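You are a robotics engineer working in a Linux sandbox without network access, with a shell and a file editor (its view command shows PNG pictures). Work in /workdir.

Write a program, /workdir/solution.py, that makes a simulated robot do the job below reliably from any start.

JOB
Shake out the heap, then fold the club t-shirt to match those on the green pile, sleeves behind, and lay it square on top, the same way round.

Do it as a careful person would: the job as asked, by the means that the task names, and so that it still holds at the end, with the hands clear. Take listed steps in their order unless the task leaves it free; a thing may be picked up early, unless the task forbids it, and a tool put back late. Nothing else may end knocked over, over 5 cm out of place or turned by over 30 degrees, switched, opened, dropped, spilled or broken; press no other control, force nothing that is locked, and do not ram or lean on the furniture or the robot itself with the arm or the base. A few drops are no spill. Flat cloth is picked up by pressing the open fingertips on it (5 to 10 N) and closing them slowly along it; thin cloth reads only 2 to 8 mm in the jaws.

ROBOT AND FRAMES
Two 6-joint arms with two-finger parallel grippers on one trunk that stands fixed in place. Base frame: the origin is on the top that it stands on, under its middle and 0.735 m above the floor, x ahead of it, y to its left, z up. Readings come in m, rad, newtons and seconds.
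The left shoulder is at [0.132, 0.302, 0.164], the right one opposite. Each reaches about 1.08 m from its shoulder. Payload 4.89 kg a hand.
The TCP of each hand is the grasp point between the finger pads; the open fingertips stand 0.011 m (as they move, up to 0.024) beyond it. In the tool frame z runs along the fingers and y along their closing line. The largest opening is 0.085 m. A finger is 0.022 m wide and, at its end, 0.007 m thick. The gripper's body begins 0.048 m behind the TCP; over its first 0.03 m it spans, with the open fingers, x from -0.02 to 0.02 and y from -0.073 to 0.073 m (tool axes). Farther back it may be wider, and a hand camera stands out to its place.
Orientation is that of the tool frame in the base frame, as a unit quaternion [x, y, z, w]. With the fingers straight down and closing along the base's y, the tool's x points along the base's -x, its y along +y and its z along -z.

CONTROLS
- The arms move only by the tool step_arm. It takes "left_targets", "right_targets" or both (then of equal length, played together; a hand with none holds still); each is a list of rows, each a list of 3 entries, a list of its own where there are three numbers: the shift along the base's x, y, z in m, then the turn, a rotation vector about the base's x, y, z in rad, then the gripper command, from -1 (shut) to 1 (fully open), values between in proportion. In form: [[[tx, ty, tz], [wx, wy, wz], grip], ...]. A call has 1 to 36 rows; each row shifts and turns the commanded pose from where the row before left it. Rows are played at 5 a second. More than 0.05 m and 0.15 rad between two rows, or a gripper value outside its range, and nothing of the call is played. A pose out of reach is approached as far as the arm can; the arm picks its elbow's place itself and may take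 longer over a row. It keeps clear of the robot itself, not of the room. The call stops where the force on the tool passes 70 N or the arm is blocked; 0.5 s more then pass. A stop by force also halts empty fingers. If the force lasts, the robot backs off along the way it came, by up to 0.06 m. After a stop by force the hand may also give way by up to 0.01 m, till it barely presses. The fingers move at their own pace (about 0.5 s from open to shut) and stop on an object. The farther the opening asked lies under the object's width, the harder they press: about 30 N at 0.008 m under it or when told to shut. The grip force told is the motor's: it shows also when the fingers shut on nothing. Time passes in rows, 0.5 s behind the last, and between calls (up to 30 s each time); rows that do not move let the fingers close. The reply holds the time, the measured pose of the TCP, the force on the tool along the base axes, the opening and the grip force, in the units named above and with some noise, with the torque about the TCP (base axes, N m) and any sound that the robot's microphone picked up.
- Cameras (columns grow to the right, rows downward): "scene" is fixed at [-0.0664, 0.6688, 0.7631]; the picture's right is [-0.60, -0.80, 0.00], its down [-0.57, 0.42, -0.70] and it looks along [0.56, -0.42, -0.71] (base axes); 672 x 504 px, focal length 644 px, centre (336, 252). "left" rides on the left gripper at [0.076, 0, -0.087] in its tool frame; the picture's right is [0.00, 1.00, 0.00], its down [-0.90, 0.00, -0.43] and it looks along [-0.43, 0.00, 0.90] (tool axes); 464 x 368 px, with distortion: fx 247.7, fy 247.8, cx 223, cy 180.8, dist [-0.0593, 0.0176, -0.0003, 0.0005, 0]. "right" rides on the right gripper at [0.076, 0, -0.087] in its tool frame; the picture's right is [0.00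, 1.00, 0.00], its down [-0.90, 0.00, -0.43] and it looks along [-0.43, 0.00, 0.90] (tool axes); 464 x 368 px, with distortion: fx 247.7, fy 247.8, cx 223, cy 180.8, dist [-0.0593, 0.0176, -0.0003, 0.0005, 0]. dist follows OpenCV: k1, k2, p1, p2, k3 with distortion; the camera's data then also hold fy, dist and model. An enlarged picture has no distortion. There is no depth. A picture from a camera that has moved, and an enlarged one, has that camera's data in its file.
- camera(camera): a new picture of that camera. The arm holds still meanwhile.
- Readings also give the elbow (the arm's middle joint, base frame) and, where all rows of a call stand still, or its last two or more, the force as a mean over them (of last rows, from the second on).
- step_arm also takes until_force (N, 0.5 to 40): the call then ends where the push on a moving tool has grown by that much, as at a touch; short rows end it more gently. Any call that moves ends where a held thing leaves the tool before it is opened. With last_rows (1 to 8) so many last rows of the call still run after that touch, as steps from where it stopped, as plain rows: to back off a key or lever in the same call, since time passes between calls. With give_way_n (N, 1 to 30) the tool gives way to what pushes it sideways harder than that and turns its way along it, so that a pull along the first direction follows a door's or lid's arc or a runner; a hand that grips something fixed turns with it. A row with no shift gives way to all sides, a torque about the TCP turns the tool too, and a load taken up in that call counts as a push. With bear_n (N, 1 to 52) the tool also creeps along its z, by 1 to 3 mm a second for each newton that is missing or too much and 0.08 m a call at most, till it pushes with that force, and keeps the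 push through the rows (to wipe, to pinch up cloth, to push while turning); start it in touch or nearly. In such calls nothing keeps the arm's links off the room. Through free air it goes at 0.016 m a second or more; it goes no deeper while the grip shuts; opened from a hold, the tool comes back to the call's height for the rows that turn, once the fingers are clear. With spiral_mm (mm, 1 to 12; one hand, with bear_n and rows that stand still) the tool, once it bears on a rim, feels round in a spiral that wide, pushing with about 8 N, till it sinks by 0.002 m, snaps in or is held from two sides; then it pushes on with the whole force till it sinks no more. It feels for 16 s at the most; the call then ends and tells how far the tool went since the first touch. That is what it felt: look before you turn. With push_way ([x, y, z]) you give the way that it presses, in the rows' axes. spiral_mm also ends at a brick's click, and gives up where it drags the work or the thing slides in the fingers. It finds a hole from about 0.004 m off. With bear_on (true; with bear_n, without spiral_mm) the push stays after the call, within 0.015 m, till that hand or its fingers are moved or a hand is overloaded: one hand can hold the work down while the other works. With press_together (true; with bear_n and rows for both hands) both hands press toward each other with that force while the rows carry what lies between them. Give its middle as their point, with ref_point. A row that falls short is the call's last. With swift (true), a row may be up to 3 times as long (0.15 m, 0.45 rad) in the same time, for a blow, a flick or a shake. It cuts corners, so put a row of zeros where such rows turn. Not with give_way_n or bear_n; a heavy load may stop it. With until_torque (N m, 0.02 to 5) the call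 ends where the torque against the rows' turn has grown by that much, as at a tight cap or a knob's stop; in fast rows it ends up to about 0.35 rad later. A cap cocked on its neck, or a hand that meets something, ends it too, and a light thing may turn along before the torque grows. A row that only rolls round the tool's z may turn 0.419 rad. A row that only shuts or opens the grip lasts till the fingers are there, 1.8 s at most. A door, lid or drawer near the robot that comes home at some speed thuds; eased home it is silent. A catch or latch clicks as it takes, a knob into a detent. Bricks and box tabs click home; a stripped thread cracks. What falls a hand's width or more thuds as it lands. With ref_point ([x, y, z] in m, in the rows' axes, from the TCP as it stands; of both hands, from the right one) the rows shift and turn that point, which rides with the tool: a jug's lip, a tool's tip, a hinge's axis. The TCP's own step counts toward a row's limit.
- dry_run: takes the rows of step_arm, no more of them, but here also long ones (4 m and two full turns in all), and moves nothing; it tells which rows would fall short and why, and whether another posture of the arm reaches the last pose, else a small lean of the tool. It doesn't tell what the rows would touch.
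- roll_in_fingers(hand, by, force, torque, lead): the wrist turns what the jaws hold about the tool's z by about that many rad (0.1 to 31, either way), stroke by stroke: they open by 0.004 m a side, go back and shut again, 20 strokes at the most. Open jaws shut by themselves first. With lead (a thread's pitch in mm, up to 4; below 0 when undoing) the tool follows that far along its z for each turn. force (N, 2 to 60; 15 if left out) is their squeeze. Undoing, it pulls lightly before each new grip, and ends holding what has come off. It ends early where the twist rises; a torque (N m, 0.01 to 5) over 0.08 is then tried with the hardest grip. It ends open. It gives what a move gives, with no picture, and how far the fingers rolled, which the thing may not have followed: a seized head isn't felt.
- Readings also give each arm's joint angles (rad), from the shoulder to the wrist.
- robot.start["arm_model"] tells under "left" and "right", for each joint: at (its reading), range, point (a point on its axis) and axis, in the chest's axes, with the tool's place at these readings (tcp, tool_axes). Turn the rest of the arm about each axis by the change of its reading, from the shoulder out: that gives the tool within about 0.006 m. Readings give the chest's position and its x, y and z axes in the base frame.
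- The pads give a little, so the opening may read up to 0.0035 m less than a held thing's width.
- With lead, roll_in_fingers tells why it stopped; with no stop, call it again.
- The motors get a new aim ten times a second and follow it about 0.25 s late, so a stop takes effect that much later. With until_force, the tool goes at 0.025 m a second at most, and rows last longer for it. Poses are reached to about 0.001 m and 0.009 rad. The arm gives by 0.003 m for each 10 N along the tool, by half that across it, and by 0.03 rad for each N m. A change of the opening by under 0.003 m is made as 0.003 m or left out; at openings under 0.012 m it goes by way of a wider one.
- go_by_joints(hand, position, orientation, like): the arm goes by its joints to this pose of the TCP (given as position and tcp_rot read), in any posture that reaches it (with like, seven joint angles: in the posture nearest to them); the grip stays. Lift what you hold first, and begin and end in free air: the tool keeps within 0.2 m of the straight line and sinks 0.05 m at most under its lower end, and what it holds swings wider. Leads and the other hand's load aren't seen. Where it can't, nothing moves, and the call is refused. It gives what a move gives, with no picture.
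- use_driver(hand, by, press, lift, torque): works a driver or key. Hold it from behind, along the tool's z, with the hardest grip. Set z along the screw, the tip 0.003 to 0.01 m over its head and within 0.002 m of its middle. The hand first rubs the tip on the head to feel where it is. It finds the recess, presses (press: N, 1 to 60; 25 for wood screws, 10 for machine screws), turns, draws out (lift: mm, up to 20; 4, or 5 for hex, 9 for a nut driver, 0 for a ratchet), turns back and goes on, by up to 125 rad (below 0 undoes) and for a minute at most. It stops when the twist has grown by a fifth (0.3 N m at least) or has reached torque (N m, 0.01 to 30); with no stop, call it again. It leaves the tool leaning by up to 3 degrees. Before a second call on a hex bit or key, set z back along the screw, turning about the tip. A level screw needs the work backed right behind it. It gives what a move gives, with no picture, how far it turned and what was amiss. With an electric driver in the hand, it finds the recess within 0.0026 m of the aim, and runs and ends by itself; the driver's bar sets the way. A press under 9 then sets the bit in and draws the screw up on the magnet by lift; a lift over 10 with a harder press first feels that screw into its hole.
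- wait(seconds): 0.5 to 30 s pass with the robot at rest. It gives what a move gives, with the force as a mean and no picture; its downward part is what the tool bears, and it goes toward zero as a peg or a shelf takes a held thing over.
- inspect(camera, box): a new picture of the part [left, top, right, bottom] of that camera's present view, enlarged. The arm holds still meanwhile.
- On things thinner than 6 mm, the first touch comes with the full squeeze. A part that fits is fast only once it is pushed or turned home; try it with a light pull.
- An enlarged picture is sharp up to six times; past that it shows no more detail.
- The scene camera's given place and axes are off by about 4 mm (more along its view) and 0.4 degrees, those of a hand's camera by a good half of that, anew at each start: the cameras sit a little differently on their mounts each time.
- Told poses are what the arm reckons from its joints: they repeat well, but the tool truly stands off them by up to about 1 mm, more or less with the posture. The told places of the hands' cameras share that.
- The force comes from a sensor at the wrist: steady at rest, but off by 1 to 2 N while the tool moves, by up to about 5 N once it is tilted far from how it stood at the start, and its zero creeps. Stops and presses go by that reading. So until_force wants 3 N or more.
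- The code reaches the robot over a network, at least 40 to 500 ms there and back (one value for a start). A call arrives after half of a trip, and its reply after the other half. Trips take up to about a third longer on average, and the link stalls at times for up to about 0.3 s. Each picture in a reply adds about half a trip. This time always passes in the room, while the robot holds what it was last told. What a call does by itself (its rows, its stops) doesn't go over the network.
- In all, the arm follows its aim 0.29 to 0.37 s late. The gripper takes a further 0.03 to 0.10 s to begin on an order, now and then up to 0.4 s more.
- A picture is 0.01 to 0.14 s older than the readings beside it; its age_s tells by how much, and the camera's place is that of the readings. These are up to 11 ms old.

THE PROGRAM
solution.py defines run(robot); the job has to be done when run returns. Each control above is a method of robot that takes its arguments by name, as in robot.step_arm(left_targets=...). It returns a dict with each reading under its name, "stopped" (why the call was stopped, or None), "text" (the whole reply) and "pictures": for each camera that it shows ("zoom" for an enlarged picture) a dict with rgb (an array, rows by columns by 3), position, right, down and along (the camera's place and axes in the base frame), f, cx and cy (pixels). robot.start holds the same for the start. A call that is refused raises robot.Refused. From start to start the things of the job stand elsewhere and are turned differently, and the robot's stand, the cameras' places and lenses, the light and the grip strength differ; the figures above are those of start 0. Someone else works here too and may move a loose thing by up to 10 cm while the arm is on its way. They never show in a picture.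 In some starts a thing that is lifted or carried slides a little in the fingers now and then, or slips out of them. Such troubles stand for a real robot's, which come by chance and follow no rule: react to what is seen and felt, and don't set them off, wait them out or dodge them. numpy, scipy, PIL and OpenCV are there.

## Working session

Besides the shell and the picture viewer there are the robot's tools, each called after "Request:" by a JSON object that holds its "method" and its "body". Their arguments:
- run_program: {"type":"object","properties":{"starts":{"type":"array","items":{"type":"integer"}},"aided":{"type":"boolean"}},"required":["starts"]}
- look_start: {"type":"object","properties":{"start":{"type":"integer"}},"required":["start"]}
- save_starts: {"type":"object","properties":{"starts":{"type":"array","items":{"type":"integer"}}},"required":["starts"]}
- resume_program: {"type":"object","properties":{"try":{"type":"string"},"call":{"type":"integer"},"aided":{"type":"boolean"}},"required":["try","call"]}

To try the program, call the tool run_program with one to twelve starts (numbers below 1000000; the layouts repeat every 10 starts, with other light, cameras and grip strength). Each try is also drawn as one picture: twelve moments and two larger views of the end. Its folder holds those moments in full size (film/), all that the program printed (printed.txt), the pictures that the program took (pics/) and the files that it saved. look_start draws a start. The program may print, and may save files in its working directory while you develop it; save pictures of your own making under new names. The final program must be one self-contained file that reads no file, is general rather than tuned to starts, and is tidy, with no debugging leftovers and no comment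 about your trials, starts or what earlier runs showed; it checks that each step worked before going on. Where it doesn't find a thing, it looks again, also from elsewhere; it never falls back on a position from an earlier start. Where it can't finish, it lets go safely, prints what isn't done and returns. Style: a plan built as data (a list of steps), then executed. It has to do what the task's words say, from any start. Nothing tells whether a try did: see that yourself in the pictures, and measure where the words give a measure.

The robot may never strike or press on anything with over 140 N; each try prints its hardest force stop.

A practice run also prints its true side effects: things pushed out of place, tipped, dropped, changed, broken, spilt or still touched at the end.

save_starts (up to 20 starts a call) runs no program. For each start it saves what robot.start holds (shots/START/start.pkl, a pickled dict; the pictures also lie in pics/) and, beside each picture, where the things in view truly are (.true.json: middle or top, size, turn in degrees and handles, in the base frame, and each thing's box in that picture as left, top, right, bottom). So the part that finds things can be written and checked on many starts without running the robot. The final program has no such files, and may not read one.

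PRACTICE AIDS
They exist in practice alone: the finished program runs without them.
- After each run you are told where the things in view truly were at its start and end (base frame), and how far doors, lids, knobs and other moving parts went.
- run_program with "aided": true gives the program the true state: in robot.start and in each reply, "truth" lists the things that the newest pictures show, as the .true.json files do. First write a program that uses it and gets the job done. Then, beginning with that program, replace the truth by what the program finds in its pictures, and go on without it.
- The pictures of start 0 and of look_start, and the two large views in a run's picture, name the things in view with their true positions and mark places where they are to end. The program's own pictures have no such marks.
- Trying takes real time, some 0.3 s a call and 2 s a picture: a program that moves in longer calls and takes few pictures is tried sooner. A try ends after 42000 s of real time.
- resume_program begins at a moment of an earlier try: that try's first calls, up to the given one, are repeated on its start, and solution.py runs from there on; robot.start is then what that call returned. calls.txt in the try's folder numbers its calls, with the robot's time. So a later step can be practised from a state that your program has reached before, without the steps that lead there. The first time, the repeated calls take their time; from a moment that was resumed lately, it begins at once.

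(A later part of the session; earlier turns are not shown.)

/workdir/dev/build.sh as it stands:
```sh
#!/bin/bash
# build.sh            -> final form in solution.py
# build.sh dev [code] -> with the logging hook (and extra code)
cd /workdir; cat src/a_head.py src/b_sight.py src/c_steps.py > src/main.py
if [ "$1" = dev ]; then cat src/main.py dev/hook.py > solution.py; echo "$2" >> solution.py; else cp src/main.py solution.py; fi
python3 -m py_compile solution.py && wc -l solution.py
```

```bash
cd /workdir && cat src/a_head.py
```

```text
"""Shake out the club t-shirt, fold it like those on the green pile and lay it on top.

The shirt is passed from hand to hand by its lowest point until it hangs by two opposite corners.
It is shaken, drawn over the table's edge to lie flat, and folded face down: the sides in, then the
hem up. It takes both hands to lift it neatly and only the left one reaches the pile, so the pile is
slid out to where both reach, and slid back to its place with the shirt on it.

Lengths are in metres, angles in degrees.
"""
import re
from collections import namedtuple

import cv2
import numpy as np
from scipy import ndimage, optimize
from scipy.spatial.transform import Rotation

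HANDS = ('left', 'right')
SIDE = {'left': 1, 'right': -1}
OTHER = {'left': 'right', 'right': 'left'}
OPEN, SHUT = 0.085, 0.0
THINNEST = 0.0008           # the least opening that cloth leaves between shut jaws
UP = np.array([0.0, 0.0, 1.0])
STILL = np.zeros(3)

# The workplace
BASE = {'left': np.array([0.06, 0.42]), 'right': np.array([0.06, -0.42])}
TABLE_EDGE = 0.467
WINDOW_X = -0.328
SHELF_CORNER = np.array([-0.255, -0.56])
HANG_X = 0.40               # how far ahead the shirt hangs from one hand
WAITING_SPOT = np.array([0.325, -0.12])     # where the folded shirt waits for the pile
DROP_SPOT = np.array([0.30, -0.18])         # where a shirt is put down for a new beginning


class Setback(Exception):
    """The shirt or the pile does not lie as a step needs it."""


class Mishap(Exception):
    """A move went wrong; the hands may still hold something."""


# ------------------------------------------------------------------------------------- geometry

def norm(v):
    return float(np.linalg.norm(v))


def unit(v):
    return np.asarray(v, float) / max(norm(v), 1e-9)


def wrap(angle, period=360):
    return (angle + period / 2) % period - period / 2


def bearing(v):
    return np.degrees(np.arctan2(v[1], v[0]))


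def toward(angle):
    return np.array([np.cos(np.radians(angle)), np.sin(np.radians(angle))])


class Frame:
    """A place and a heading on the table: v runs along the heading, u to its left."""

    def __init__(self, origin, angle):
        self.origin, self.angle = np.array(origin, float), wrap(angle)
        self.left, self.ahead = toward(angle + 90), toward(angle)
        self.axes = np.array([self.left, self.ahead])

    def at(self, u, v):
        return self.origin + u * self.left + v * self.ahead

    def place(self, points):
        return self.origin + np.asarray(points) @ self.axes

    def local(self, points):
        return (np.asarray(points) - self.origin) @ self.axes.T


# ---------------------------------------------------------------------------------------- poses

def pose(place, yaw, lean=(0, 0), opening=SHUT):
    """A hand's pose as seven numbers that can be blended.

    The jaws close across the yaw; the lean is the wrist's tilt toward x and y.
    """
    return np.array([*place, yaw, *lean, opening], float)


def rotation(q):
    lean = Rotation.from_rotvec(np.radians([-q[5], q[4], 0]))
    return lean * Rotation.from_euler('yz', [180, q[3]], degrees=True)


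def fingers(q):
    return rotation(q).apply(UP)


def fingertips(q):
    """Where the shut fingers end."""
    return q[:3] + 0.024 * fingers(q)


def changed(q, by=STILL, z=None, opening=None):
    q = q.copy()
    q[:3] += by
    q[2] = q[2] if z is None else z
    q[6] = q[6] if opening is None else opening
    return q


def heading(hand, place):
    """The yaw at which the wrist is in the middle of its range."""
    way = np.asarray(place, float)[:2] - BASE[hand]
    return bearing(way) + SIDE[hand] * np.degrees(np.arcsin(min(1, 0.133 / norm(way))))


def read_pose(hand, reply, opening):
    place = np.array(reply[hand + '_position'])
    turn = Rotation.from_quat(reply[hand + '_tcp_rot'])
    back = -turn.apply(UP)
    lean = np.degrees(np.arccos(np.clip(back[2], -1, 1))) * unit(back[:2])
    upright = Rotation.from_rotvec(np.radians([lean[1], -lean[0], 0])) * turn
    middle = heading(hand, place + 0.242 * back)
    return pose(place, middle + wrap(bearing(-upright.apply([1, 0, 0])) - middle), lean, opening)


def elbow_room(hand, q):
    """The elbow's distance from the window and the shelves, and the way the arm points."""
    along = fingers(q)
    wrist = q[:3] - 0.242 * along
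    out = np.r_[toward(heading(hand, wrist)), 0]
    across = np.cross(UP, out)
    joint = wrist - 0.1 * unit(np.cross(along, across)) - np.r_[BASE[hand], 0.164]
    reach = np.hypot(joint @ out, joint[2])
    rise = np.arctan2(joint[2], joint @ out)
    rise += np.arccos(np.clip((0.027 + reach ** 2) / (0.85 * reach), -1, 1))
    ends = BASE[hand] + 0.425 * np.cos(rise) * out[:2] - SIDE[hand] * np.outer([0, 0.147], across[:2])
    shelves = np.linalg.norm(np.maximum(ends - SHELF_CORNER, 0), axis=1)
    return min(ends[:, 0].min() - WINDOW_X, shelves.min()), out[:2]


def off_window(hand, q):
    """The pose, leant as far as it takes to keep elbow and wrist off the window and the shelves."""
    q = q.copy()
    for _ in range(60):
        room, out = elbow_room(hand, q)
        if room > 0.125:
            break
        q[4:6] += out
    while q[0] - 0.242 * fingers(q)[0] < WINDOW_X + 0.10 and q[4] < 40:
        q[4] += 1
    return q


def made_safe(hand, q):
    """The pose, also leant off the arm's own base."""
    q = q.copy()
    away = q[:2] - BASE[hand]
    least = (0.25 - norm(away)) * 260 - 600 * max(0, q[2] - 0.2)
    q[4:6] += max(0, least - q[4:6] @ unit(away)) * unit(away)
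    return off_window(hand, q)


def on_tips(hand, place, yaw, lean=(0, 0), opening=SHUT, safe=made_safe):
    """The pose that has the point between the fingertips at this place."""
    q = safe(hand, pose(place, yaw, lean, opening))
    length = np.sqrt(0.0572 ** 2 - (max(opening, 0.01) / 2 - 0.005) ** 2) - 0.0332
    return changed(q, -length * fingers(q))


def jaw_yaw(closing, near):
    """The yaw next to `near` at which the jaws close along this direction."""
    return near + wrap(bearing(closing) - 90 - near, 180)


def pointing(hand, place, tilt=0, opening=SHUT, turn=0, roll=0):
    """A pose with the fingers tilted away from the arm's base."""
    yaw = heading(hand, place) + turn * SIDE[hand]
    return pose(place, yaw + roll * SIDE[hand], -tilt * toward(yaw), opening)


def looking_down(place):
    """The pose that has the hand's camera at this place, with the fingers out of its view."""
    q = pose(place, 0, (34.5, 0), OPEN)
    return changed(q, -rotation(q).apply([0.076, 0, -0.087]))


def overview(hand):
    return looking_down([0.40, 0.17 * SIDE[hand], 0.5])


def aside(hand):
    return looking_down([0.40, 0.42 * SIDE[hand], 0.5])


def abreast(width, middle=(0.33, 0), z=0.58, angle=0, tilt=0):
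    """Both hands side by side, their wrists tilted apart."""
    frame = Frame(middle, angle)
    return {h: pose([*frame.at(SIDE[h] * width / 2, 0), z], angle - 90 * SIDE[h], tilt * SIDE[h] * frame.left)
            for h in HANDS}


def holding_high(hand, roll=-140):
    return pointing(hand, [HANG_X, 0.22 * SIDE[hand], 0.83], 52, roll=roll)


def watching(hand):
    """The pose that looks at the lower end of what the other hand holds high."""
    q = pointing(hand, [HANG_X, -0.22 * SIDE[hand], 0.36], 70, OPEN, turn=-18)
    return changed(q, -0.2 * fingers(q))


# --------------------------------------------------------------------------------------- motion

class Arms:
    """Moves the hands through poses, and notices when they are stopped or lose the cloth."""

    def __init__(self, robot):
        self.robot = robot
        self.reply = robot.wait(seconds=0.5)
        self.at = {h: read_pose(h, self.reply, self.reply[h + '_opening']) for h in HANDS}
        self.holding = set()

    def has_cloth(self, hand):
        return self.at[hand][6] == SHUT and self.reply[hand + '_opening'] >= THINNEST

    def each(self, hands, **change):
        return {h: changed(self.at[h], **change) for h in hands}

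    def picture(self, camera):
        return self.robot.camera(camera=camera)['pictures'][camera]

    def play(self, rows, **options):
        """Plays rows of (shift, turn, opening) and tells how many of them were played."""
        targets = {h + '_targets': [[np.asarray(shift, float).tolist(), np.asarray(turn, float).tolist(),
                                     float(np.clip(2 * opening / OPEN - 1, -1, 1))]
                                    for shift, turn, opening in rows[h]] for h in rows}
        try:
            self.reply = self.robot.step_arm(**targets, **options)
        except self.robot.Refused as refusal:
            raise Mishap(f'a move was refused ({refusal})') from None
        stop = self.reply['stopped'] or ''
        row = re.search(r'row (\d+)', stop)
        played = min(max(1, int(row.group(1))) if row else 36, *map(len, rows.values()))
        for h in rows:
            self.at[h] = read_pose(h, self.reply, rows[h][played - 1][2])
        self.holding = {h for h in self.holding if self.at[h][6] == SHUT}
        if 'blocked' in stop or 'limit' in stop:
            raise Mishap('an arm met something in its way')
        if not all(map(self.has_cloth, self.holding)):
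            raise Mishap('the cloth slipped from the fingers')
        return played

    def route(self, hands, stations, step, safe):
        """The poses from here through the stations, one for each row."""
        now, path = {h: self.at[h] for h in hands}, []
        last = dict(now)
        for station in stations:
            goal = {h: station.get(h, now[h]) for h in hands}
            size = max(norm((goal[h] - now[h])[:6] * [1, 1, 1, 0.006, 0.006, 0.006]) for h in hands)
            shares = np.linspace(0, 1, int(size / 0.015) + 2)
            fine, cost = {}, np.full(len(shares) - 1, 1e-6)
            for h in hands:
                fine[h] = np.array([safe(h, now[h] + t * (goal[h] - now[h])) for t in shares])
                fine[h] += np.outer(1 - shares, last[h] - fine[h][0])
                turns = Rotation.concatenate([rotation(q) for q in fine[h]])
                cost = np.max([cost, np.linalg.norm(np.diff(fine[h][:, :3], axis=0), axis=1) / step,
                               (turns[1:] * turns[:-1].inv()).magnitude() / 0.14], axis=0)
            cost = np.r_[0, np.cumsum(cost)]
            for mark in np.linspace(0, cost[-1], int(np.ceil(cost[-1])) + 1)[1:]:
                last = {h: np.array([np.interp(mark, cost, column) for column in fine[h].T]) for h in hands}
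                path.append(last)
            now = goal
        return path

    def move(self, *stations, step=0.046, safe=made_safe, **options):
        """Each station gives a pose for one hand or both; the hands pass them together."""
        hands = [h for h in HANDS if any(h in station for station in stations)]
        path = self.route(hands, stations, step, safe)
        goal = path[-1]
        while path:
            poses = [dict(self.at)] + path[:36]
            rows = {h: [(b[h][:3] - a[h][:3], (rotation(b[h]) * rotation(a[h]).inv()).as_rotvec(), b[h][6])
                        for a, b in zip(poses, poses[1:])] for h in hands}
            path = path[self.play(rows, **options):]
            if self.reply['stopped'] and 'until_force' in options:
                raise Mishap('a hand came down on something')
            path = self.route(hands, path[:1], step + 0.003, lambda hand, q: q) + path[1:]
        if any(norm(self.at[h][:3] - goal[h][:3]) > 0.03 for h in hands):
            raise Mishap('a hand did not reach its place')

    def travel(self, goals):
        """Moves through free air; a hand that has to pass its arm's base goes round in front of it."""
        goals = {h: q for h, q in goals.items() if norm((q - self.at[h]) * [1, 1, 1, 0.002, 0.002, 0.002, 1]) > 0.01}
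        passing = [h for h in goals if min(SIDE[h] * self.at[h][1], SIDE[h] * goals[h][1]) < 0.45
                   < max(SIDE[h] * self.at[h][1], SIDE[h] * goals[h][1])]
        stations = [{h: changed(poses[h], [0.36 - poses[h][0], 0, 0], z=max(0.25, poses[h][2]))
                     for h in passing if poses[h][0] < 0.36} for poses in (self.at, goals)]
        if goals:
            self.move(*filter(None, stations), goals)


Grip = namedtuple('Grip', 'place yaw span pull lean', defaults=(np.zeros(2), np.zeros(2)))

# Ways to leave the cloth, as (distance, rise, opening) from where the jaws were shut
LIFT_OFF = [(0, 0, 0.03)] * 2 + [(0.012, 0.015, 0.03), (0.025, 0.05, 0.03), (0.025, 0.12, 0.03)]
DRAW_OUT = [(0, 0, 0.04)] * 3 + [(0.027, 0.014, 0.04), (0.045, 0.037, 0.04), (0.054, 0.13, 0.04)]
SMOOTH_OUT = [(0.01, 0, 0.02), (0.02, -0.004, 0.04), (0.02, -0.004, 0.04), (0.035, -0.004, 0.04),
              (0.05, -0.002, 0.04), (0.055, 0.02, 0.04), (0.05, 0.11, 0.04)]
SLIDE_OUT = [(distance, 0.011, 0.03) for distance in (0, 0, 0, 0.015, 0.03, 0.05)] + [(0.05, 0.12, 0.03)]


def edge_grip(place, outward, span, near, lean=(0, 0)):
    """One finger stays at this place on the cloth; the other comes in from beyond the edge."""
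    return Grip(place, jaw_yaw(outward, near), span, -outward * span / 2, np.array(lean, float))


def pinch(arms, grips, height=0.008):
    """Presses the open fingertips on the cloth and closes them along it."""
    low = {h: on_tips(h, [*(g.place - g.pull), height], g.yaw, g.lean, g.span) for h, g in grips.items()}
    arms.move({h: changed(q, z=max(0.14, height + 0.1)) for h, q in low.items()},
              {h: changed(q, 0.03 * UP) for h, q in low.items()}, low)
    arms.play({h: [(STILL, STILL, g.span)] * 3
               + [(np.r_[g.pull, 0] / 5, STILL, g.span * left / 5) for left in (4, 3, 2, 1, 0)]
               for h, g in grips.items()}, bear_n=7)
    if not all(map(arms.has_cloth, grips)):
        raise Mishap('the fingers closed on nothing')
    arms.holding |= set(grips)


def fold_over(arms, ends, lean=None, height=0.018):
    """Carries the pinched edge over to these places in a flat arch."""
    stations = [{} for _ in range(12)]
    for h, end in ends.items():
        q, start = arms.at[h], fingertips(arms.at[h])[:2]
        tilt = 0 if lean is None else lean - q[4:6]
        for station, share in zip(stations, np.linspace(0, 1, 13)[1:]):
            place = start + (end - start) * (1 - np.cos(np.pi * share)) / 2
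            z = 0.006 + (height - 0.006) * share + max(0.3 * norm(end - start), 0.025) * np.sin(np.pi * share)
            station[h] = on_tips(h, [*place, z], q[3], q[4:6] + share * tilt)
    arms.move(*stations, step=0.035)


def let_go(arms, path, away):
    """Opens the jaws and leaves the cloth by this path, each hand in its own direction."""
    arms.holding.clear()
    arms.move(*[{h: changed(arms.at[h], np.r_[distance * way, rise], opening=opening) for h, way in away.items()}
                for distance, rise, opening in path])


def stand_back(arms):
    """Puts down whatever hangs from a hand, on a free part of the table, and takes the hands up."""
    carrying = [h for h in HANDS if arms.has_cloth(h) and (arms.at[h][2] > 0.08 or arms.at[h][0] > TABLE_EDGE)]
    keeper = max(carrying, key=lambda h: arms.at[h][2], default=None)
    arms.holding.clear()
    loose = {h: q if h == keeper else changed(q, opening=max(0.04, q[6])) for h, q in arms.at.items()}
    raised = {h: changed(q, z=max(0.15, q[2])) for h, q in loose.items()}
    apart = np.clip(0.3 - norm((raised['left'] - raised['right'])[:3]), 0, 0.06)
    arms.move(loose, loose, raised, {h: changed(q, [0, SIDE[h] * apart / 2, 0]) for h, q in raised.items()},
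              safe=off_window)
    if keeper:
        arms.travel({h: changed(q, opening=loose[h][6]) for h, q in abreast(0.44, (0.36, 0), tilt=10).items()})
        over, down = pointing(keeper, [*DROP_SPOT, 0.58], 35), pointing(keeper, [*DROP_SPOT, 0.1])
        open_down = changed(down, opening=OPEN)
        arms.move({OTHER[keeper]: aside(OTHER[keeper])},
                  *[{keeper: q} for q in (over, down, open_down, open_down, changed(open_down, z=0.3))])
    for h in sorted(HANDS, key=lambda h: SIDE[h] * arms.at[h][1]):
        arms.travel({h: overview(h)})
```

```bash
cd /workdir && cat src/b_sight.py; cat dev/judge.py; ls runs | tail -30
```

```text
# ---------------------------------------------------------------------------------------- sight

CELL = 0.002
CORNER = np.array([-0.31, -0.48])
TABLE = CORNER + CELL * np.stack(np.mgrid[:430, :680], axis=-1)


def mirrored(half):
    """An outline's straight pieces, by part and side, from its left half: {(part, side): points, normals}."""
    parts = {}
    for name, corners in half.items():
        points, normals = [], []
        for a, b in zip(np.array(corners), np.array(corners[1:])):
            count = max(1, round(norm(b - a) / 0.006))
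            points += [a + (b - a) * (i + 0.5) / count for i in range(count)]
            normals += [unit([b[1] - a[1], a[0] - b[0]])] * count
        for side in (1, -1):
            parts[name, side] = np.array(points) * [side, 1], np.array(normals) * [side, 1]
    return parts


# The flat shirt, from the middle of its hem toward the collar
HEM_CORNER, SLEEVE_CORNER, SHIRT_LENGTH = np.array([0.18, 0.0]), np.array([0.274, 0.368]), 0.478
SHIRT = mirrored({
    'hem': [(0, 0), HEM_CORNER],
    'seam': [HEM_CORNER, (0.182, 0.28)],
    'cuff': [(0.182, 0.28), (0.222, 0.272), SLEEVE_CORNER],
    'shoulder': [SLEEVE_CORNER, (0.17, 0.43), (0.056, SHIRT_LENGTH)],
    'neck': [(0.056, SHIRT_LENGTH), (0.033, 0.47), (0, 0.467)]})

# A shirt of the pile, from its middle toward the fold
PILE_WIDTH, PILE_LENGTH, PILE_HEIGHT = 0.215, 0.244, 0.041
PRINT_PLACE = np.array([0.0, 0.052])        # the middle of its print
PILE = mirrored({'edge': [(0, -0.118), (0.085, -0.118), (0.104, -0.09), (0.11, 0), (0.1, 0.112), (0, 0.122)]})


def green(rgb):
    r, g, b = np.moveaxis(cv2.GaussianBlur(rgb.astype('f4'), (0, 0), 0.8), -1, 0)
    return (g - r > 0.12 * (g + r) + 2) & (g - b > 0.02 * (g + b))


def distortion(picture, x, y):
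    """How the lens scales and shifts a point of the picture."""
    k1, k2, p1, p2, k3 = picture.get('dist', np.zeros(5))
    r = x * x + y * y
    return (1 + r * (k1 + r * (k2 + r * k3)),
            2 * p1 * x * y + p2 * (r + 2 * x * x), 2 * p2 * x * y + p1 * (r + 2 * y * y))


def project(picture, points):
    way = points - picture['position']
    depth = np.maximum(way @ picture['along'], 1e-3)
    x, y = (np.clip(way @ picture[axis] / depth, -1.5, 1.5) for axis in ('right', 'down'))
    scale, dx, dy = distortion(picture, x, y)
    return (picture['cx'] + picture['f'] * (x * scale + dx),
            picture['cy'] + picture.get('fy', picture['f']) * (y * scale + dy))


def rays(picture):
    """The direction in which each pixel looks."""
    row, column = np.indices(picture['rgb'].shape[:2])
    x = x0 = (column - picture['cx']) / picture['f']
    y = y0 = (row - picture['cy']) / picture.get('fy', picture['f'])
    for _ in range(6):
        scale, dx, dy = distortion(picture, x, y)
        x, y = (x0 - dx) / scale, (y0 - dy) / scale
    return x[..., None] * picture['right'] + y[..., None] * picture['down'] + picture['along']


def green_from_above(pictures, height):
    """The cells of the table that show green at this height, each by the nearest camera that sees it."""
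    cells = np.dstack([TABLE, np.full(TABLE.shape[:2], height)])
    found, nearest = np.zeros(TABLE.shape[:2], bool), np.full(TABLE.shape[:2], np.inf)
    for picture in pictures:
        column, row = project(picture, cells)
        rows, columns = picture['rgb'].shape[:2]
        behind_fingers = (row > 214) & (abs(column - picture['cx']) > 75) | (row > 330)
        seen = (column > 0) & (column < columns - 1) & (row > 0) & (row < rows - 1) & ~behind_fingers
        shows = cv2.remap(green(picture['rgb']).astype('f4'), column.astype('f4'), row.astype('f4'),
                          cv2.INTER_LINEAR) > 0.5
        distance = np.linalg.norm(cells - picture['position'], axis=-1) + ~seen
        found = np.where(distance < nearest, shows, found)
        nearest = np.minimum(nearest, distance)
    return found


def blobs(mask, least):
    """The mask's connected parts of more than so many pixels, filled, the largest first."""
    mask = ndimage.binary_closing(ndimage.binary_opening(mask, np.ones((2, 2))), np.ones((3, 3)))
    labels, _ = ndimage.label(mask)
    sizes = np.bincount(labels.ravel())
    return [ndimage.binary_fill_holes(labels == i) for i in np.argsort(-sizes) if i and sizes[i] > least]


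class Shape:
    """The silhouette of a green thing on the table, and the white print within it."""

    def __init__(self, mask, is_green):
        self.mask, self.points, self.white = mask, TABLE[mask], TABLE[mask & ~is_green]
        self.centre, self.area = self.points.mean(axis=0), mask.sum() * CELL ** 2
        self.rim = TABLE[mask & ~ndimage.binary_erosion(mask)]
        beyond = ndimage.distance_transform_edt(~mask) - ndimage.distance_transform_edt(mask)
        self.beyond = ndimage.gaussian_filter(CELL * (beyond - 0.5 * np.sign(beyond)), 1)

    def outside(self, points):
        """How far these points lie outside the silhouette."""
        return ndimage.map_coordinates(self.beyond, ((points - CORNER) / CELL).T, order=1, mode='nearest')

    def search(self, parts):
        """The frames in which these parts of an outline lie best along the rim, the best first."""
        points, normals = map(np.concatenate, zip(*parts))
        middle = points.mean(axis=0)
        blurred = ndimage.gaussian_filter(self.mask.astype('f4'), 4)[::2, ::2]
        slopes, radius = np.gradient(blurred), int(np.linalg.norm(points - middle, axis=1).max() / CELL / 2) + 1
        found = []
        for angle in range(0, 360, 4):
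            turn = Frame((0, 0), angle)
            cells = tuple(np.round(turn.place(points - middle) / CELL / 2).astype(int).T + radius)
            score = 0
            for slope, weights in zip(slopes, turn.place(normals).T):
                kernel = np.zeros((2 * radius + 1,) * 2, 'f4')
                np.add.at(kernel, cells, -weights)
                score = score + cv2.filter2D(slope, -1, kernel, borderType=cv2.BORDER_CONSTANT)
            best = np.unravel_index(score.argmax(), score.shape)
            found.append((score[best], Frame(TABLE[::2, ::2][best] - turn.place(middle), angle)))
        peaks = [item for i, item in enumerate(found)
                 if item[0] >= max(found[(i + k) % len(found)][0] for k in range(-3, 4))]
        return [self.fit(parts, frame) for _, frame in sorted(peaks, key=lambda item: -item[0])[:4]]

    def fit(self, parts, frame):
        """The frame near this one in which these parts of an outline follow the rim."""
        points = np.concatenate([part[0] for part in parts])
        best = optimize.least_squares(lambda x: self.outside(Frame(x[:2], x[2]).place(points)),
                                      [*frame.origin, frame.angle], loss='cauchy', f_scale=0.005,
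                                      x_scale=[0.005, 0.005, 1], max_nfev=40).x
        return Frame(best[:2], best[2])

    def follows(self, part, frame, within=0.012):
        """The share of this part of an outline that the rim follows."""
        points, normals = part
        inner, outer = (self.outside(frame.place(points + way * within * normals)) for way in (-1, 1))
        return np.mean((inner < 0) & (outer > 0))

    def white_area(self, frame, low, high):
        """The area of the print that shows between two corners in this frame."""
        white = frame.local(self.white)
        return np.all((white > low) & (white < high), axis=1).sum() * CELL ** 2

    def tip(self, place):
        """How sharp the rim is at this place (0.5 is straight, 0 a spike) and the way it points."""
        near = self.points[np.linalg.norm(self.points - place, axis=1) < 0.035]
        return len(near) * CELL ** 2 / (np.pi * 0.035 ** 2), unit(place - near.mean(axis=0))

    def corner(self, place, way, within):
        """The point of the rim near this place that reaches farthest that way."""
        near = self.rim[np.linalg.norm(self.rim - place, axis=1) < within]
        if not len(near):
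            return None
        reach = near @ unit(way)
        return near[reach > reach.max() - 0.002].mean(axis=0)

    def box(self, angle):
        """The frame, width and length of the rectangle round the silhouette, headed about this way."""
        turn = cv2.minAreaRect(self.rim.astype('f4'))[2]
        frame = Frame(self.centre, angle + wrap(turn - angle, 90))
        low, high = np.percentile(frame.local(self.points), [0.5, 99.5], axis=0)
        return (Frame(frame.place((low + high) / 2), frame.angle), *(high - low + CELL))


def beyond_pile(pile, points):
    """How far these points lie outside the rectangle of a pile with this frame."""
    return np.max(abs(pile.local(points)) - np.array([PILE_WIDTH, PILE_LENGTH]) / 2, axis=-1)


def shapes(pictures, height, without=None):
    """The green things in these pictures, the largest first; a pile's frame leaves that pile out."""
    is_green = green_from_above(pictures, height)
    if without is not None:
        is_green &= beyond_pile(without, TABLE) > 0.03
    return [Shape(mask, is_green) for mask in blobs(is_green, 0.004 / CELL ** 2)]


def lowest_point(picture, top):
    """The lowest point of what hangs from `top`, were it in the upright plane that faces the camera."""
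    eye, ways = picture['position'], rays(picture)
    ahead = unit((top - eye) * [1, 1, 0])
    points = eye + ways * ((top - eye) @ ahead / np.maximum(ways @ ahead, 1e-3))[..., None]
    off_plumb = np.linalg.norm((points - top)[..., :2], axis=-1)
    parts = blobs(green(picture['rgb']) & (off_plumb < 0.15) & (points[..., 2] > 0), 60)
    if not parts:
        raise Mishap('the shirt is not to be seen hanging')
    cloth = points[max(parts, key=lambda part: (part & (off_plumb < 0.08)).sum())]
    bottom = cloth[:, 2].min()
    return np.r_[cloth[cloth[:, 2] < bottom + 0.008, :2].mean(axis=0), bottom]
# judge.py RUN -> measures of unaided tries from their own pictures; montage m.png (bare pile | laid | at home)
import sys,glob,json,numpy as np,cv2
from PIL import Image
sys.path.insert(0,'/workdir/src'); import main as M
def load(j):
    p=json.load(open(j)); p={k:np.array(v) if isinstance(v,list) else v for k,v in p.items()}
    p['rgb']=np.array(Image.open(j[:-5]+'.png').convert('RGB')); return p
def near(P,h,spot): return sorted(M.shapes(P,h),key=lambda s:M.norm(s.centre-spot))[0]
def frame_of(s): return s.fit(M.PILE.values(),s.box(M.bearing(s.white.mean(0)-s.centre))[0])
def tile(P,fr,h,label,size=300,half=0.16):
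    g=np.linspace(-half,half,size); V,U=np.meshgrid(g,g,indexing='ij')
    xy=fr.place(np.dstack([U,V])); pts=np.dstack([xy,np.full(U.shape,h)])
    out=np.zeros((size,size,3),'u1'); nr=np.full(U.shape,np.inf)
    for p in P:
        u,v=M.project(p,pts); d=np.linalg.norm(pts-p['position'],axis=-1)
        im=cv2.remap(p['rgb'],u.astype('f4'),v.astype('f4'),cv2.INTER_CUBIC); out[d<nr]=im[d<nr]; nr=np.minimum(nr,d)
    out=(255*(out/255.)**0.6).astype('u1'); px=lambda a:int(round((a+half)/2/half*(size-1)))
    cv2.rectangle(out,(px(-.1075),px(-.122)),(px(.1075),px(.122)),(255,0,0),1)
    cv2.putText(out,label,(2,12),0,0.45,(0,0,255),1); return out
def extent(s,fr):
    uv=fr.local(s.rim)*1e3; return [int(round(x)) for x in (uv[:,0].min(),uv[:,0].max(),uv[:,1].min(),uv[:,1].max())]
rows=[[],[],[]]
for d in sorted(glob.glob(f'/workdir/runs/{sys.argv[1]}_start*')):
    J=sorted((j for j in glob.glob(d+'/pics/*_left.json') if 'true' not in j),key=lambda j:int(j.split('/')[-1].split('_')[0]))
    pos=[np.array(json.load(open(j))['position']) for j in J]
    low=[i for i,p in enumerate(pos) if abs(p[2]-0.42)<0.01]
    k=max(i for i in low if pos[i][1]<0.08); b=max(i for i in low if i<k)
    first=[load(J[low[0]])]; s0=near(first,0.025,[0.05,0.65]); home=frame_of(s0)
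    bare=[load(J[b])]; sb=near(bare,0.025,[0.35,0.15]); fr=frame_of(sb)
    laid=[load(J[k]),load(J[k+1])]; sl=near(laid,0.05,fr.origin)
    last=[load(J[-1])]; se=near(last,0.05,home.origin); end=frame_of(se)
    e=extent(sl,fr); n=d.split('start')[1]
    print(n,'bare',extent(sb,fr),'laid',e,'size',e[1]-e[0],e[3]-e[2],'print',np.round(fr.local(sl.white).mean(0)*1e3),'(bare',np.round(fr.local(sb.white).mean(0)*1e3),')',
          '| end',extent(se,end),'moved',round(M.norm(end.origin-home.origin)*1e3),'mm',round(M.wrap(end.angle-home.angle),1),'deg')
    rows[0].append(tile(first,home,0.03,n+' bare')); rows[1].append(tile(laid,fr,0.05,n+' laid')); rows[2].append(tile(last,end,0.05,n+' end'))
for name,part in (('m.png',slice(0,5)),('m2.png',slice(5,10))):
    if rows[0][part]: cv2.imwrite('/workdir/'+name,np.vstack([np.hstack(r[part]) for r in rows])[...,::-1])
025_start33
025_start34
025_start35
025_start36
025_start37
026_start38
026_start39
026_start40
026_start41
026_start42
026_start43
027_start50
027_start51
027_start52
027_start53
027_start54
027_start55
027_start56
027_start57
027_start58
027_start59
028_start42
029_start42
030_start39
031_start40
032_start41
033_start42
034_start41
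035_start38
036_start33
```

```bash
cd /workdir && sed -i 's/^FIRST_FLAP, SECOND_FLAP = .*/FIRST_FLAP, SECOND_FLAP = (0.03, -0.012), (0.055, 0.002)/' src/c_steps.py && dev/build.sh dev "" && (timeout 550 python3 dev/mock2.py 0 0 0 2>&1 | tail -25); awk 'length>120' src/main.py | wc -l; sed -n 322,345p src/c_steps.py
```

```text
1282 solution.py
Traceback (most recent call last):
  File "/workdir/dev/mock2.py", line 92, in <module>
    m,r=setup(n,diag,flip); m.run(r); print('sim time',r.t)
        ~~~~~^^^^^^^^^^^^^
  File "/workdir/dev/mock2.py", line 71, in setup
    r.shirt=picture_map(m,[load(R+f'006_start{n}/pics/002_left.png')],0.01,np.array([0.3,0.45]))
                           ~~~~^^^^^^^^^^^^^^^^^^^^^^^^^^^^^^^^^^^^^
  File "/workdir/dev/lib.py", line 35, in load
    p={k:(np.array(v) if isinstance(v,list) else v) for k,v in json.load(open(png[:-4]+'.json')).items()}
                                                                         ~~~~^^^^^^^^^^^^^^^^^^
FileNotFoundError: [Errno 2] No such file or directory: '/workdir/runs/006_start0/pics/002_left.json'
0
    for enough in (0.58, 0.535, 0.535, 0):
        taker = OTHER[holder]
        width = take_lowest(arms, taker)
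        if width > 0.49 or not enough:
            spread = abreast(width - 0.02, tilt=10)
            arms.move({h: changed((spread[h] + arms.at[h]) / 2, [0, 0.03 * SIDE[h], 0]) for h in HANDS}, spread)
            width = draw_taut(arms, 0.605)
        if width > enough:
            break
        hand_over(arms, taker)
        holder = taker
    width -= 0.02
    line = Frame(POCKET - width / 2 * toward(132), 42)
    shake_and_lay(arms, width, abreast(width, (0.33, -0.02), 0.04, 10), abreast(width, (0.21, -0.04), 0.04, 28),
                  abreast(width, line.origin, 0.04, line.angle))
    job.used, job.doubled = [arms.at[h][:2] for h in HANDS], True
    let_go(arms, LIFT_OFF, {h: SIDE[h] * line.left for h in HANDS})


def lay_flat(job, side):
    """Hangs the shirt by one side and lays it across the table, with that side next to the robot."""
    arms, (hem, sleeve, hem_hand) = job.arms, side
    places = {hem_hand: hem, OTHER[hem_hand]: sleeve}
    angle, width = wrap(bearing(places['left'] - places['right']) - 90), norm(hem - sleeve)
```

```bash
cd /workdir && dev/build.sh && cp solution.py dev/final_037.py && rm -rf dev/src_037 && cp -r src dev/src_037 && grep -n "pickle\|open(\|DEV\|truth" solution.py
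```

```text
1199 solution.py
```

Request:
{"method": "run_program", "body": {"starts": [60,61,62,63,64,65,66,67,68,69], "aided": false}}

```text
start 60: the program ran to its end; ended at 383 s after 138 calls; force stops 0; side effects: none; picture: runs/037_start60/film.png
truly, at the start (base frame, m): green club t-shirt middle [0.289, 0.454, 0.03], its own corners (two of the hem, then the upper outer ends) [[0.239, 0.517, 0.002], [0.264, 0.437, 0.005], [0.229, 0.392, 0.001], [0.298, 0.558, 0.001]], the middle of its top edge [0.354, 0.376, 0.009], 17% lying open
truly, at the end (base frame, m): green club t-shirt middle [0.062, 0.634, 0.056], its own corners (two of the hem, then the upper outer ends) [[-0.071, 0.558, 0.064], [-0.049, 0.717, 0.048], [0.025, 0.602, 0.047], [0.033, 0.659, 0.06]], the middle of its top edge [-0.053, 0.629, 0.055], 27% lying open
Cannot turn it over and fold one side in yet: the shirt does not lie open and face up.
The shirt lies folded on the pile.

start 61: the program ran to its end; ended at 1150 s after 429 calls; force stops 0; side effects: none; picture: runs/037_start61/film.png
truly, at the start (base frame, m): green club t-shirt middle [0.296, 0.457, 0.03], its own corners (two of the hem, then the upper outer ends) [[0.335, 0.527, 0.002], [0.271, 0.474, 0.005], [0.216, 0.489, 0.001], [0.396, 0.488, 0.001]], the middle of its top edge [0.249, 0.367, 0.009], 17% lying open
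truly, at the end (base frame, m): green club t-shirt middle [0.017, 0.639, 0.055], its own corners (two of the hem, then the upper outer ends) [[-0.084, 0.568, 0.048], [-0.115, 0.658, 0.053], [0.002, 0.609, 0.063], [-0.014, 0.674, 0.064]], the middle of its top edge [-0.098, 0.602, 0.049], 27% lying open
Cannot turn it over and fold one side in yet: the shirt does not lie flat.
Failed to lay the shirt flat: the hands did not have a side of the shirt.
Cannot lay the shirt flat yet: no side of the shirt lies open.
Failed to lay the shirt flat: the hands did not have a side of the shirt.
Cannot lay the shirt flat yet: no side of the shirt lies open.
Failed to lay the shirt flat: the hands did not have a side of the shirt.
Cannot lay the shirt flat yet: no side of the shirt lies open.
Failed to lay the shirt flat: the hands did not have a side of the shirt.
Cannot lay the shirt flat yet: no side of the shirt lies open.
Cannot shake out the heap yet: it has been tried often enough.
Cannot lay the shirt flat yet: no side of the shirt lies open.
Cannot lay the shirt flat yet: no side of the shirt lies open.
Cannot turn it over and fold one side in yet: the shirt does not lie flat.
Cannot lay the shirt flat yet: no side of the shirt lies open.
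Failed to lay the shirt flat: the hands did not have a side of the shirt.
Cannot lay the shirt flat yet: no side of the shirt lies open.
Cannot shake out the heap yet: it has been tried often enough.
Cannot turn it over and fold one side in yet: the shirt does not lie flat.
The shirt lies folded on the pile.

start 62: the program ran to its end; ended at 331 s after 125 calls; force stops 0; side effects: none; picture: runs/037_start62/film.png
truly, at the start (base frame, m): green club t-shirt middle [0.292, 0.456, 0.03], its own corners (two of the hem, then the upper outer ends) [[0.279, 0.535, 0.002], [0.261, 0.454, 0.005], [0.209, 0.432, 0.001], [0.35, 0.543, 0.001]], the middle of its top edge [0.31, 0.356, 0.009], 18% lying open
truly, at the end (base frame, m): green club t-shirt middle [0.017, 0.643, 0.054], its own corners (two of the hem, then the upper outer ends) [[-0.075, 0.511, 0.038], [-0.111, 0.686, 0.046], [-0.005, 0.59, 0.047], [-0.011, 0.662, 0.059]], the middle of its top edge [-0.092, 0.61, 0.046], 29% lying open
The shirt lies folded on the pile.

start 63: the program ran to its end; ended at 934 s after 308 calls; force stops 0; side effects: none; picture: runs/037_start63/film.png
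truly, at the start (base frame, m): green club t-shirt middle [0.296, 0.457, 0.03], its own corners (two of the hem, then the upper outer ends) [[0.331, 0.529, 0.002], [0.27, 0.473, 0.005], [0.214, 0.485, 0.001], [0.394, 0.494, 0.001]], the middle of its top edge [0.253, 0.365, 0.009], 18% lying open
truly, at the end (base frame, m): green club t-shirt middle [0.065, 0.663, 0.054], its own corners (two of the hem, then the upper outer ends) [[-0.049, 0.588, 0.048], [-0.052, 0.75, 0.038], [0.037, 0.638, 0.064], [0.037, 0.702, 0.049]], the middle of its top edge [-0.052, 0.676, 0.043], 28% lying open
Failed to lay the shirt flat: the hands did not have a side of the shirt.
Cannot lay the shirt flat yet: no side of the shirt lies open.
Cannot turn it over and fold one side in yet: the shirt does not lie flat.
Cannot turn it over and fold one side in yet: the shirt does not lie open and face up.
Cannot fold it in half yet: the shirt is not folded square.
Cannot lay the shirt flat yet: no side of the shirt lies open.
Failed to lay the shirt flat: the fingers closed on nothing.
Failed to lay the shirt flat: the fingers closed on nothing.
Failed to lay the shirt flat: the fingers closed on nothing.
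Cannot turn it over and fold one side in yet: the shirt does not lie flat.
Cannot lay the shirt flat yet: it has been tried often enough.
Cannot turn it over and fold one side in yet: the shirt does not lie open and face up.
The shirt lies folded on the pile.

start 64: the program ran to its end; ended at 1936 s after 742 calls; force stops 0; side effects: none; picture: runs/037_start64/film.png
truly, at the start (base frame, m): green club t-shirt middle [0.296, 0.443, 0.03], its own corners (two of the hem, then the upper outer ends) [[0.286, 0.364, 0.002], [0.326, 0.437, 0.005], [0.383, 0.443, 0.001], [0.216, 0.377, 0.001]], the middle of its top edge [0.307, 0.544, 0.009], 18% lying open
truly, at the end (base frame, m): green club t-shirt middle [0.059, 0.65, 0.052], its own corners (two of the hem, then the upper outer ends) [[-0.067, 0.591, 0.05], [-0.07, 0.71, 0.056], [0.024, 0.614, 0.047], [0.039, 0.672, 0.061]], the middle of its top edge [-0.058, 0.654, 0.048], 29% lying open
Cannot turn it over and fold one side in yet: the shirt does not lie flat.
Cannot lay the shirt flat yet: no side of the shirt lies open.
Cannot fold it in half yet: the shirt is not folded square.
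Cannot lay the shirt flat yet: no side of the shirt lies open.
Cannot turn it over and fold one side in yet: the shirt does not lie open and face up.
Cannot see that it lies square yet: the shirt does not lie square on the pile.
Cannot turn it over and fold one side in yet: the shirt does not lie flat.
Cannot turn it over and fold one side in yet: the shirt does not lie flat.
Cannot turn it over and fold one side in yet: the shirt does not lie flat.
Cannot turn it over and fold one side in yet: the shirt does not lie flat.
Cannot lay the shirt flat yet: it has been tried often enough.
Cannot lay the shirt flat yet: no side of the shirt lies open.
Cannot turn it over and fold one side in yet: the shirt does not lie flat.
Cannot see that it lies square yet: the shirt does not lie square on the pile.
Cannot see that it lies square yet: the shirt does not lie square on the pile.
Failed to shake out the heap: the lowest corner was not caught.
The shirt lies folded on the pile.

start 65: the program ran to its end; ended at 416 s after 150 calls; force stops 0; side effects: none; picture: runs/037_start65/film.png
truly, at the start (base frame, m): green club t-shirt middle [0.292, 0.456, 0.03], its own corners (two of the hem, then the upper outer ends) [[0.28, 0.535, 0.002], [0.262, 0.454, 0.005], [0.209, 0.433, 0.001], [0.352, 0.542, 0.001]], the middle of its top edge [0.309, 0.356, 0.009], 17% lying open
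truly, at the end (base frame, m): green club t-shirt middle [0.021, 0.673, 0.054], its own corners (two of the hem, then the upper outer ends) [[-0.099, 0.588, 0.052], [-0.107, 0.725, 0.053], [-0.004, 0.637, 0.047], [-0.001, 0.695, 0.063]], the middle of its top edge [-0.095, 0.675, 0.05], 29% lying open
Failed to shake out the heap: the cloth slipped from the fingers.
Cannot turn it over and fold one side in yet: the shirt does not lie flat.
The shirt lies folded on the pile.

start 66: the program ran to its end; ended at 627 s after 229 calls; force stops 0; side effects: none; picture: runs/037_start66/film.png
truly, at the start (base frame, m): green club t-shirt middle [0.294, 0.443, 0.03], its own corners (two of the hem, then the upper outer ends) [[0.252, 0.375, 0.002], [0.318, 0.425, 0.005], [0.372, 0.408, 0.001], [0.193, 0.415, 0.001]], the middle of its top edge [0.344, 0.531, 0.009], 18% lying open
truly, at the end (base frame, m): green club t-shirt middle [0.115, 0.656, 0.056], its own corners (two of the hem, then the upper outer ends) [[-0.006, 0.614, 0.052], [0.023, 0.731, 0.052], [0.082, 0.636, 0.064], [0.085, 0.695, 0.065]], the middle of its top edge [-0.002, 0.644, 0.052], 27% lying open
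Cannot lay the shirt flat yet: no side of the shirt lies open.
Failed to shake out the heap: the lowest corner was not caught.
Cannot turn it over and fold one side in yet: the shirt does not lie flat.
Cannot turn it over and fold one side in yet: the shirt does not lie flat.
Cannot turn it over and fold one side in yet: the shirt does not lie open and face up.
The shirt lies folded on the pile.

start 67: the program ran to its end; ended at 541 s after 194 calls; force stops 0; side effects: none; picture: runs/037_start67/film.png
truly, at the start (base frame, m): green club t-shirt middle [0.296, 0.457, 0.03], its own corners (two of the hem, then the upper outer ends) [[0.329, 0.53, 0.002], [0.27, 0.472, 0.005], [0.214, 0.483, 0.001], [0.393, 0.496, 0.001]], the middle of its top edge [0.255, 0.364, 0.009], 18% lying open
truly, at the end (base frame, m): green club t-shirt middle [0.015, 0.668, 0.055], its own corners (two of the hem, then the upper outer ends) [[-0.108, 0.571, 0.056], [-0.102, 0.72, 0.049], [-0.015, 0.631, 0.047], [-0.029, 0.675, 0.059]], the middle of its top edge [-0.1, 0.658, 0.049], 29% lying open
Cannot turn it over and fold one side in yet: the shirt does not lie flat.
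Cannot turn it over and fold one side in yet: the shirt does not lie flat.
Cannot lay the shirt flat yet: no side of the shirt lies open.
Cannot turn it over and fold one side in yet: the shirt does not lie open and face up.
The shirt lies folded on the pile.

start 68: the program ran to its end; ended at 2127 s after 807 calls; force stops 0; side effects: none; picture: runs/037_start68/film.png
truly, at the start (base frame, m): green club t-shirt middle [0.301, 0.453, 0.03], its own corners (two of the hem, then the upper outer ends) [[0.381, 0.458, 0.002], [0.302, 0.483, 0.005], [0.285, 0.537, 0.001], [0.383, 0.386, 0.001]], the middle of its top edge [0.201, 0.444, 0.009], 18% lying open
truly, at the end (base frame, m): green club t-shirt middle [0.024, 0.641, 0.054], its own corners (two of the hem, then the upper outer ends) [[-0.059, 0.512, 0.049], [-0.102, 0.657, 0.051], [0.003, 0.6, 0.047], [0.006, 0.65, 0.055]], the middle of its top edge [-0.088, 0.6, 0.044], 30% lying open
Cannot turn it over and fold one side in yet: the shirt does not lie open and face up.
Cannot fold it in half yet: the shirt is not folded square.
Cannot lay the shirt flat yet: no side of the shirt lies open.
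Cannot lay the shirt flat yet: no side of the shirt lies open.
Failed to lay the shirt flat: the hands did not have a side of the shirt.
Cannot lay the shirt flat yet: no side of the shirt lies open.
Cannot turn it over and fold one side in yet: the shirt does not lie flat.
Cannot see that it lies square yet: the shirt does not lie square on the pile.
Cannot see that it lies square yet: the shirt does not lie square on the pile.
Cannot turn it over and fold one side in yet: the shirt does not lie flat.
Cannot turn it over and fold one side in yet: the shirt does not lie open and face up.
Failed to fold the other side in: the fingers closed on nothing.
Cannot slide the pile out yet: the shirt is not folded square.
Cannot set it aside yet: the shirt is not folded square.
Cannot turn it over and fold one side in yet: the shirt does not lie open and face up.
Cannot see that it lies square yet: the shirt does not lie square on the pile.
Cannot turn it over and fold one side in yet: the shirt does not lie flat.
Cannot turn it over and fold one side in yet: the shirt does not lie open and face up.
Cannot lay the shirt flat yet: no side of the shirt lies open.
The shirt lies folded on the pile.

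start 69: the program ran to its end; ended at 389 s after 139 calls; force stops 0; side effects: none; picture: runs/037_start69/film.png
truly, at the start (base frame, m): green club t-shirt middle [0.289, 0.452, 0.03], its own corners (two of the hem, then the upper outer ends) [[0.228, 0.505, 0.002], [0.267, 0.432, 0.005], [0.241, 0.381, 0.001], [0.278, 0.557, 0.001]], the middle of its top edge [0.367, 0.388, 0.009], 18% lying open
truly, at the end (base frame, m): green club t-shirt middle [0.086, 0.648, 0.053], its own corners (two of the hem, then the upper outer ends) [[-0.043, 0.579, 0.049], [-0.042, 0.677, 0.06], [0.073, 0.597, 0.051], [0.068, 0.675, 0.061]], the middle of its top edge [-0.03, 0.646, 0.057], 27% lying open
Cannot turn it over and fold one side in yet: the shirt does not lie open and face up.
The shirt lies folded on the pile.
```

```bash
cd /workdir && python3 dev/judge.py 037
```

```text
60 bare [-105, 105, -120, 118] laid [-107, 111, -132, 126] size 218 258 print [ 3. 53.] (bare [-5. 55.] ) | end [-116, 111, -133, 116] moved 1 mm 0.1 deg
61 bare [-106, 106, -118, 118] laid [-114, 106, -118, 124] size 220 242 print [-5. 48.] (bare [-5. 55.] ) | end [-110, 107, -125, 118] moved 392 mm 19.5 deg
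62 bare [-106, 107, -120, 120] laid [-112, 118, -127, 125] size 230 252 print [ 6. 43.] (bare [-6. 55.] ) | end [-116, 118, -128, 121] moved 388 mm 106.2 deg
63 bare [-104, 106, -117, 117] laid [-108, 122, -117, 122] size 230 239 print [ 5. 41.] (bare [-3. 53.] ) | end [-110, 119, -119, 117] moved 2 mm 0.2 deg
64 bare [-107, 106, -119, 119] laid [-108, 117, -126, 125] size 225 251 print [ 3. 51.] (bare [-7. 53.] ) | end [-116, 114, -133, 120] moved 1 mm 0.3 deg
65 bare [-104, 106, -118, 118] laid [-112, 114, -123, 124] size 226 247 print [ 6. 53.] (bare [-4. 54.] ) | end [-123, 112, -125, 119] moved 2 mm 1.2 deg
66 bare [-104, 106, -117, 117] laid [-107, 107, -128, 120] size 214 248 print [-3. 47.] (bare [-3. 55.] ) | end [-109, 110, -128, 119] moved 5 mm 1.1 deg
67 bare [-105, 102, -116, 119] laid [-115, 114, -134, 120] size 229 254 print [ 3. 47.] (bare [-12.  53.] ) | end [-128, 112, -127, 118] moved 4 mm -1.3 deg
68 bare [-104, 105, -117, 118] laid [-114, 114, -118, 127] size 228 245 print [ 5. 46.] (bare [-5. 54.] ) | end [-121, 110, -126, 120] moved 2 mm 0.2 deg
69 bare [-104, 106, -118, 118] laid [-101, 108, -127, 124] size 209 251 print [10. 53.] (bare [-5. 52.] ) | end [-108, 109, -128, 120] moved 3 mm 0.5 deg
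```

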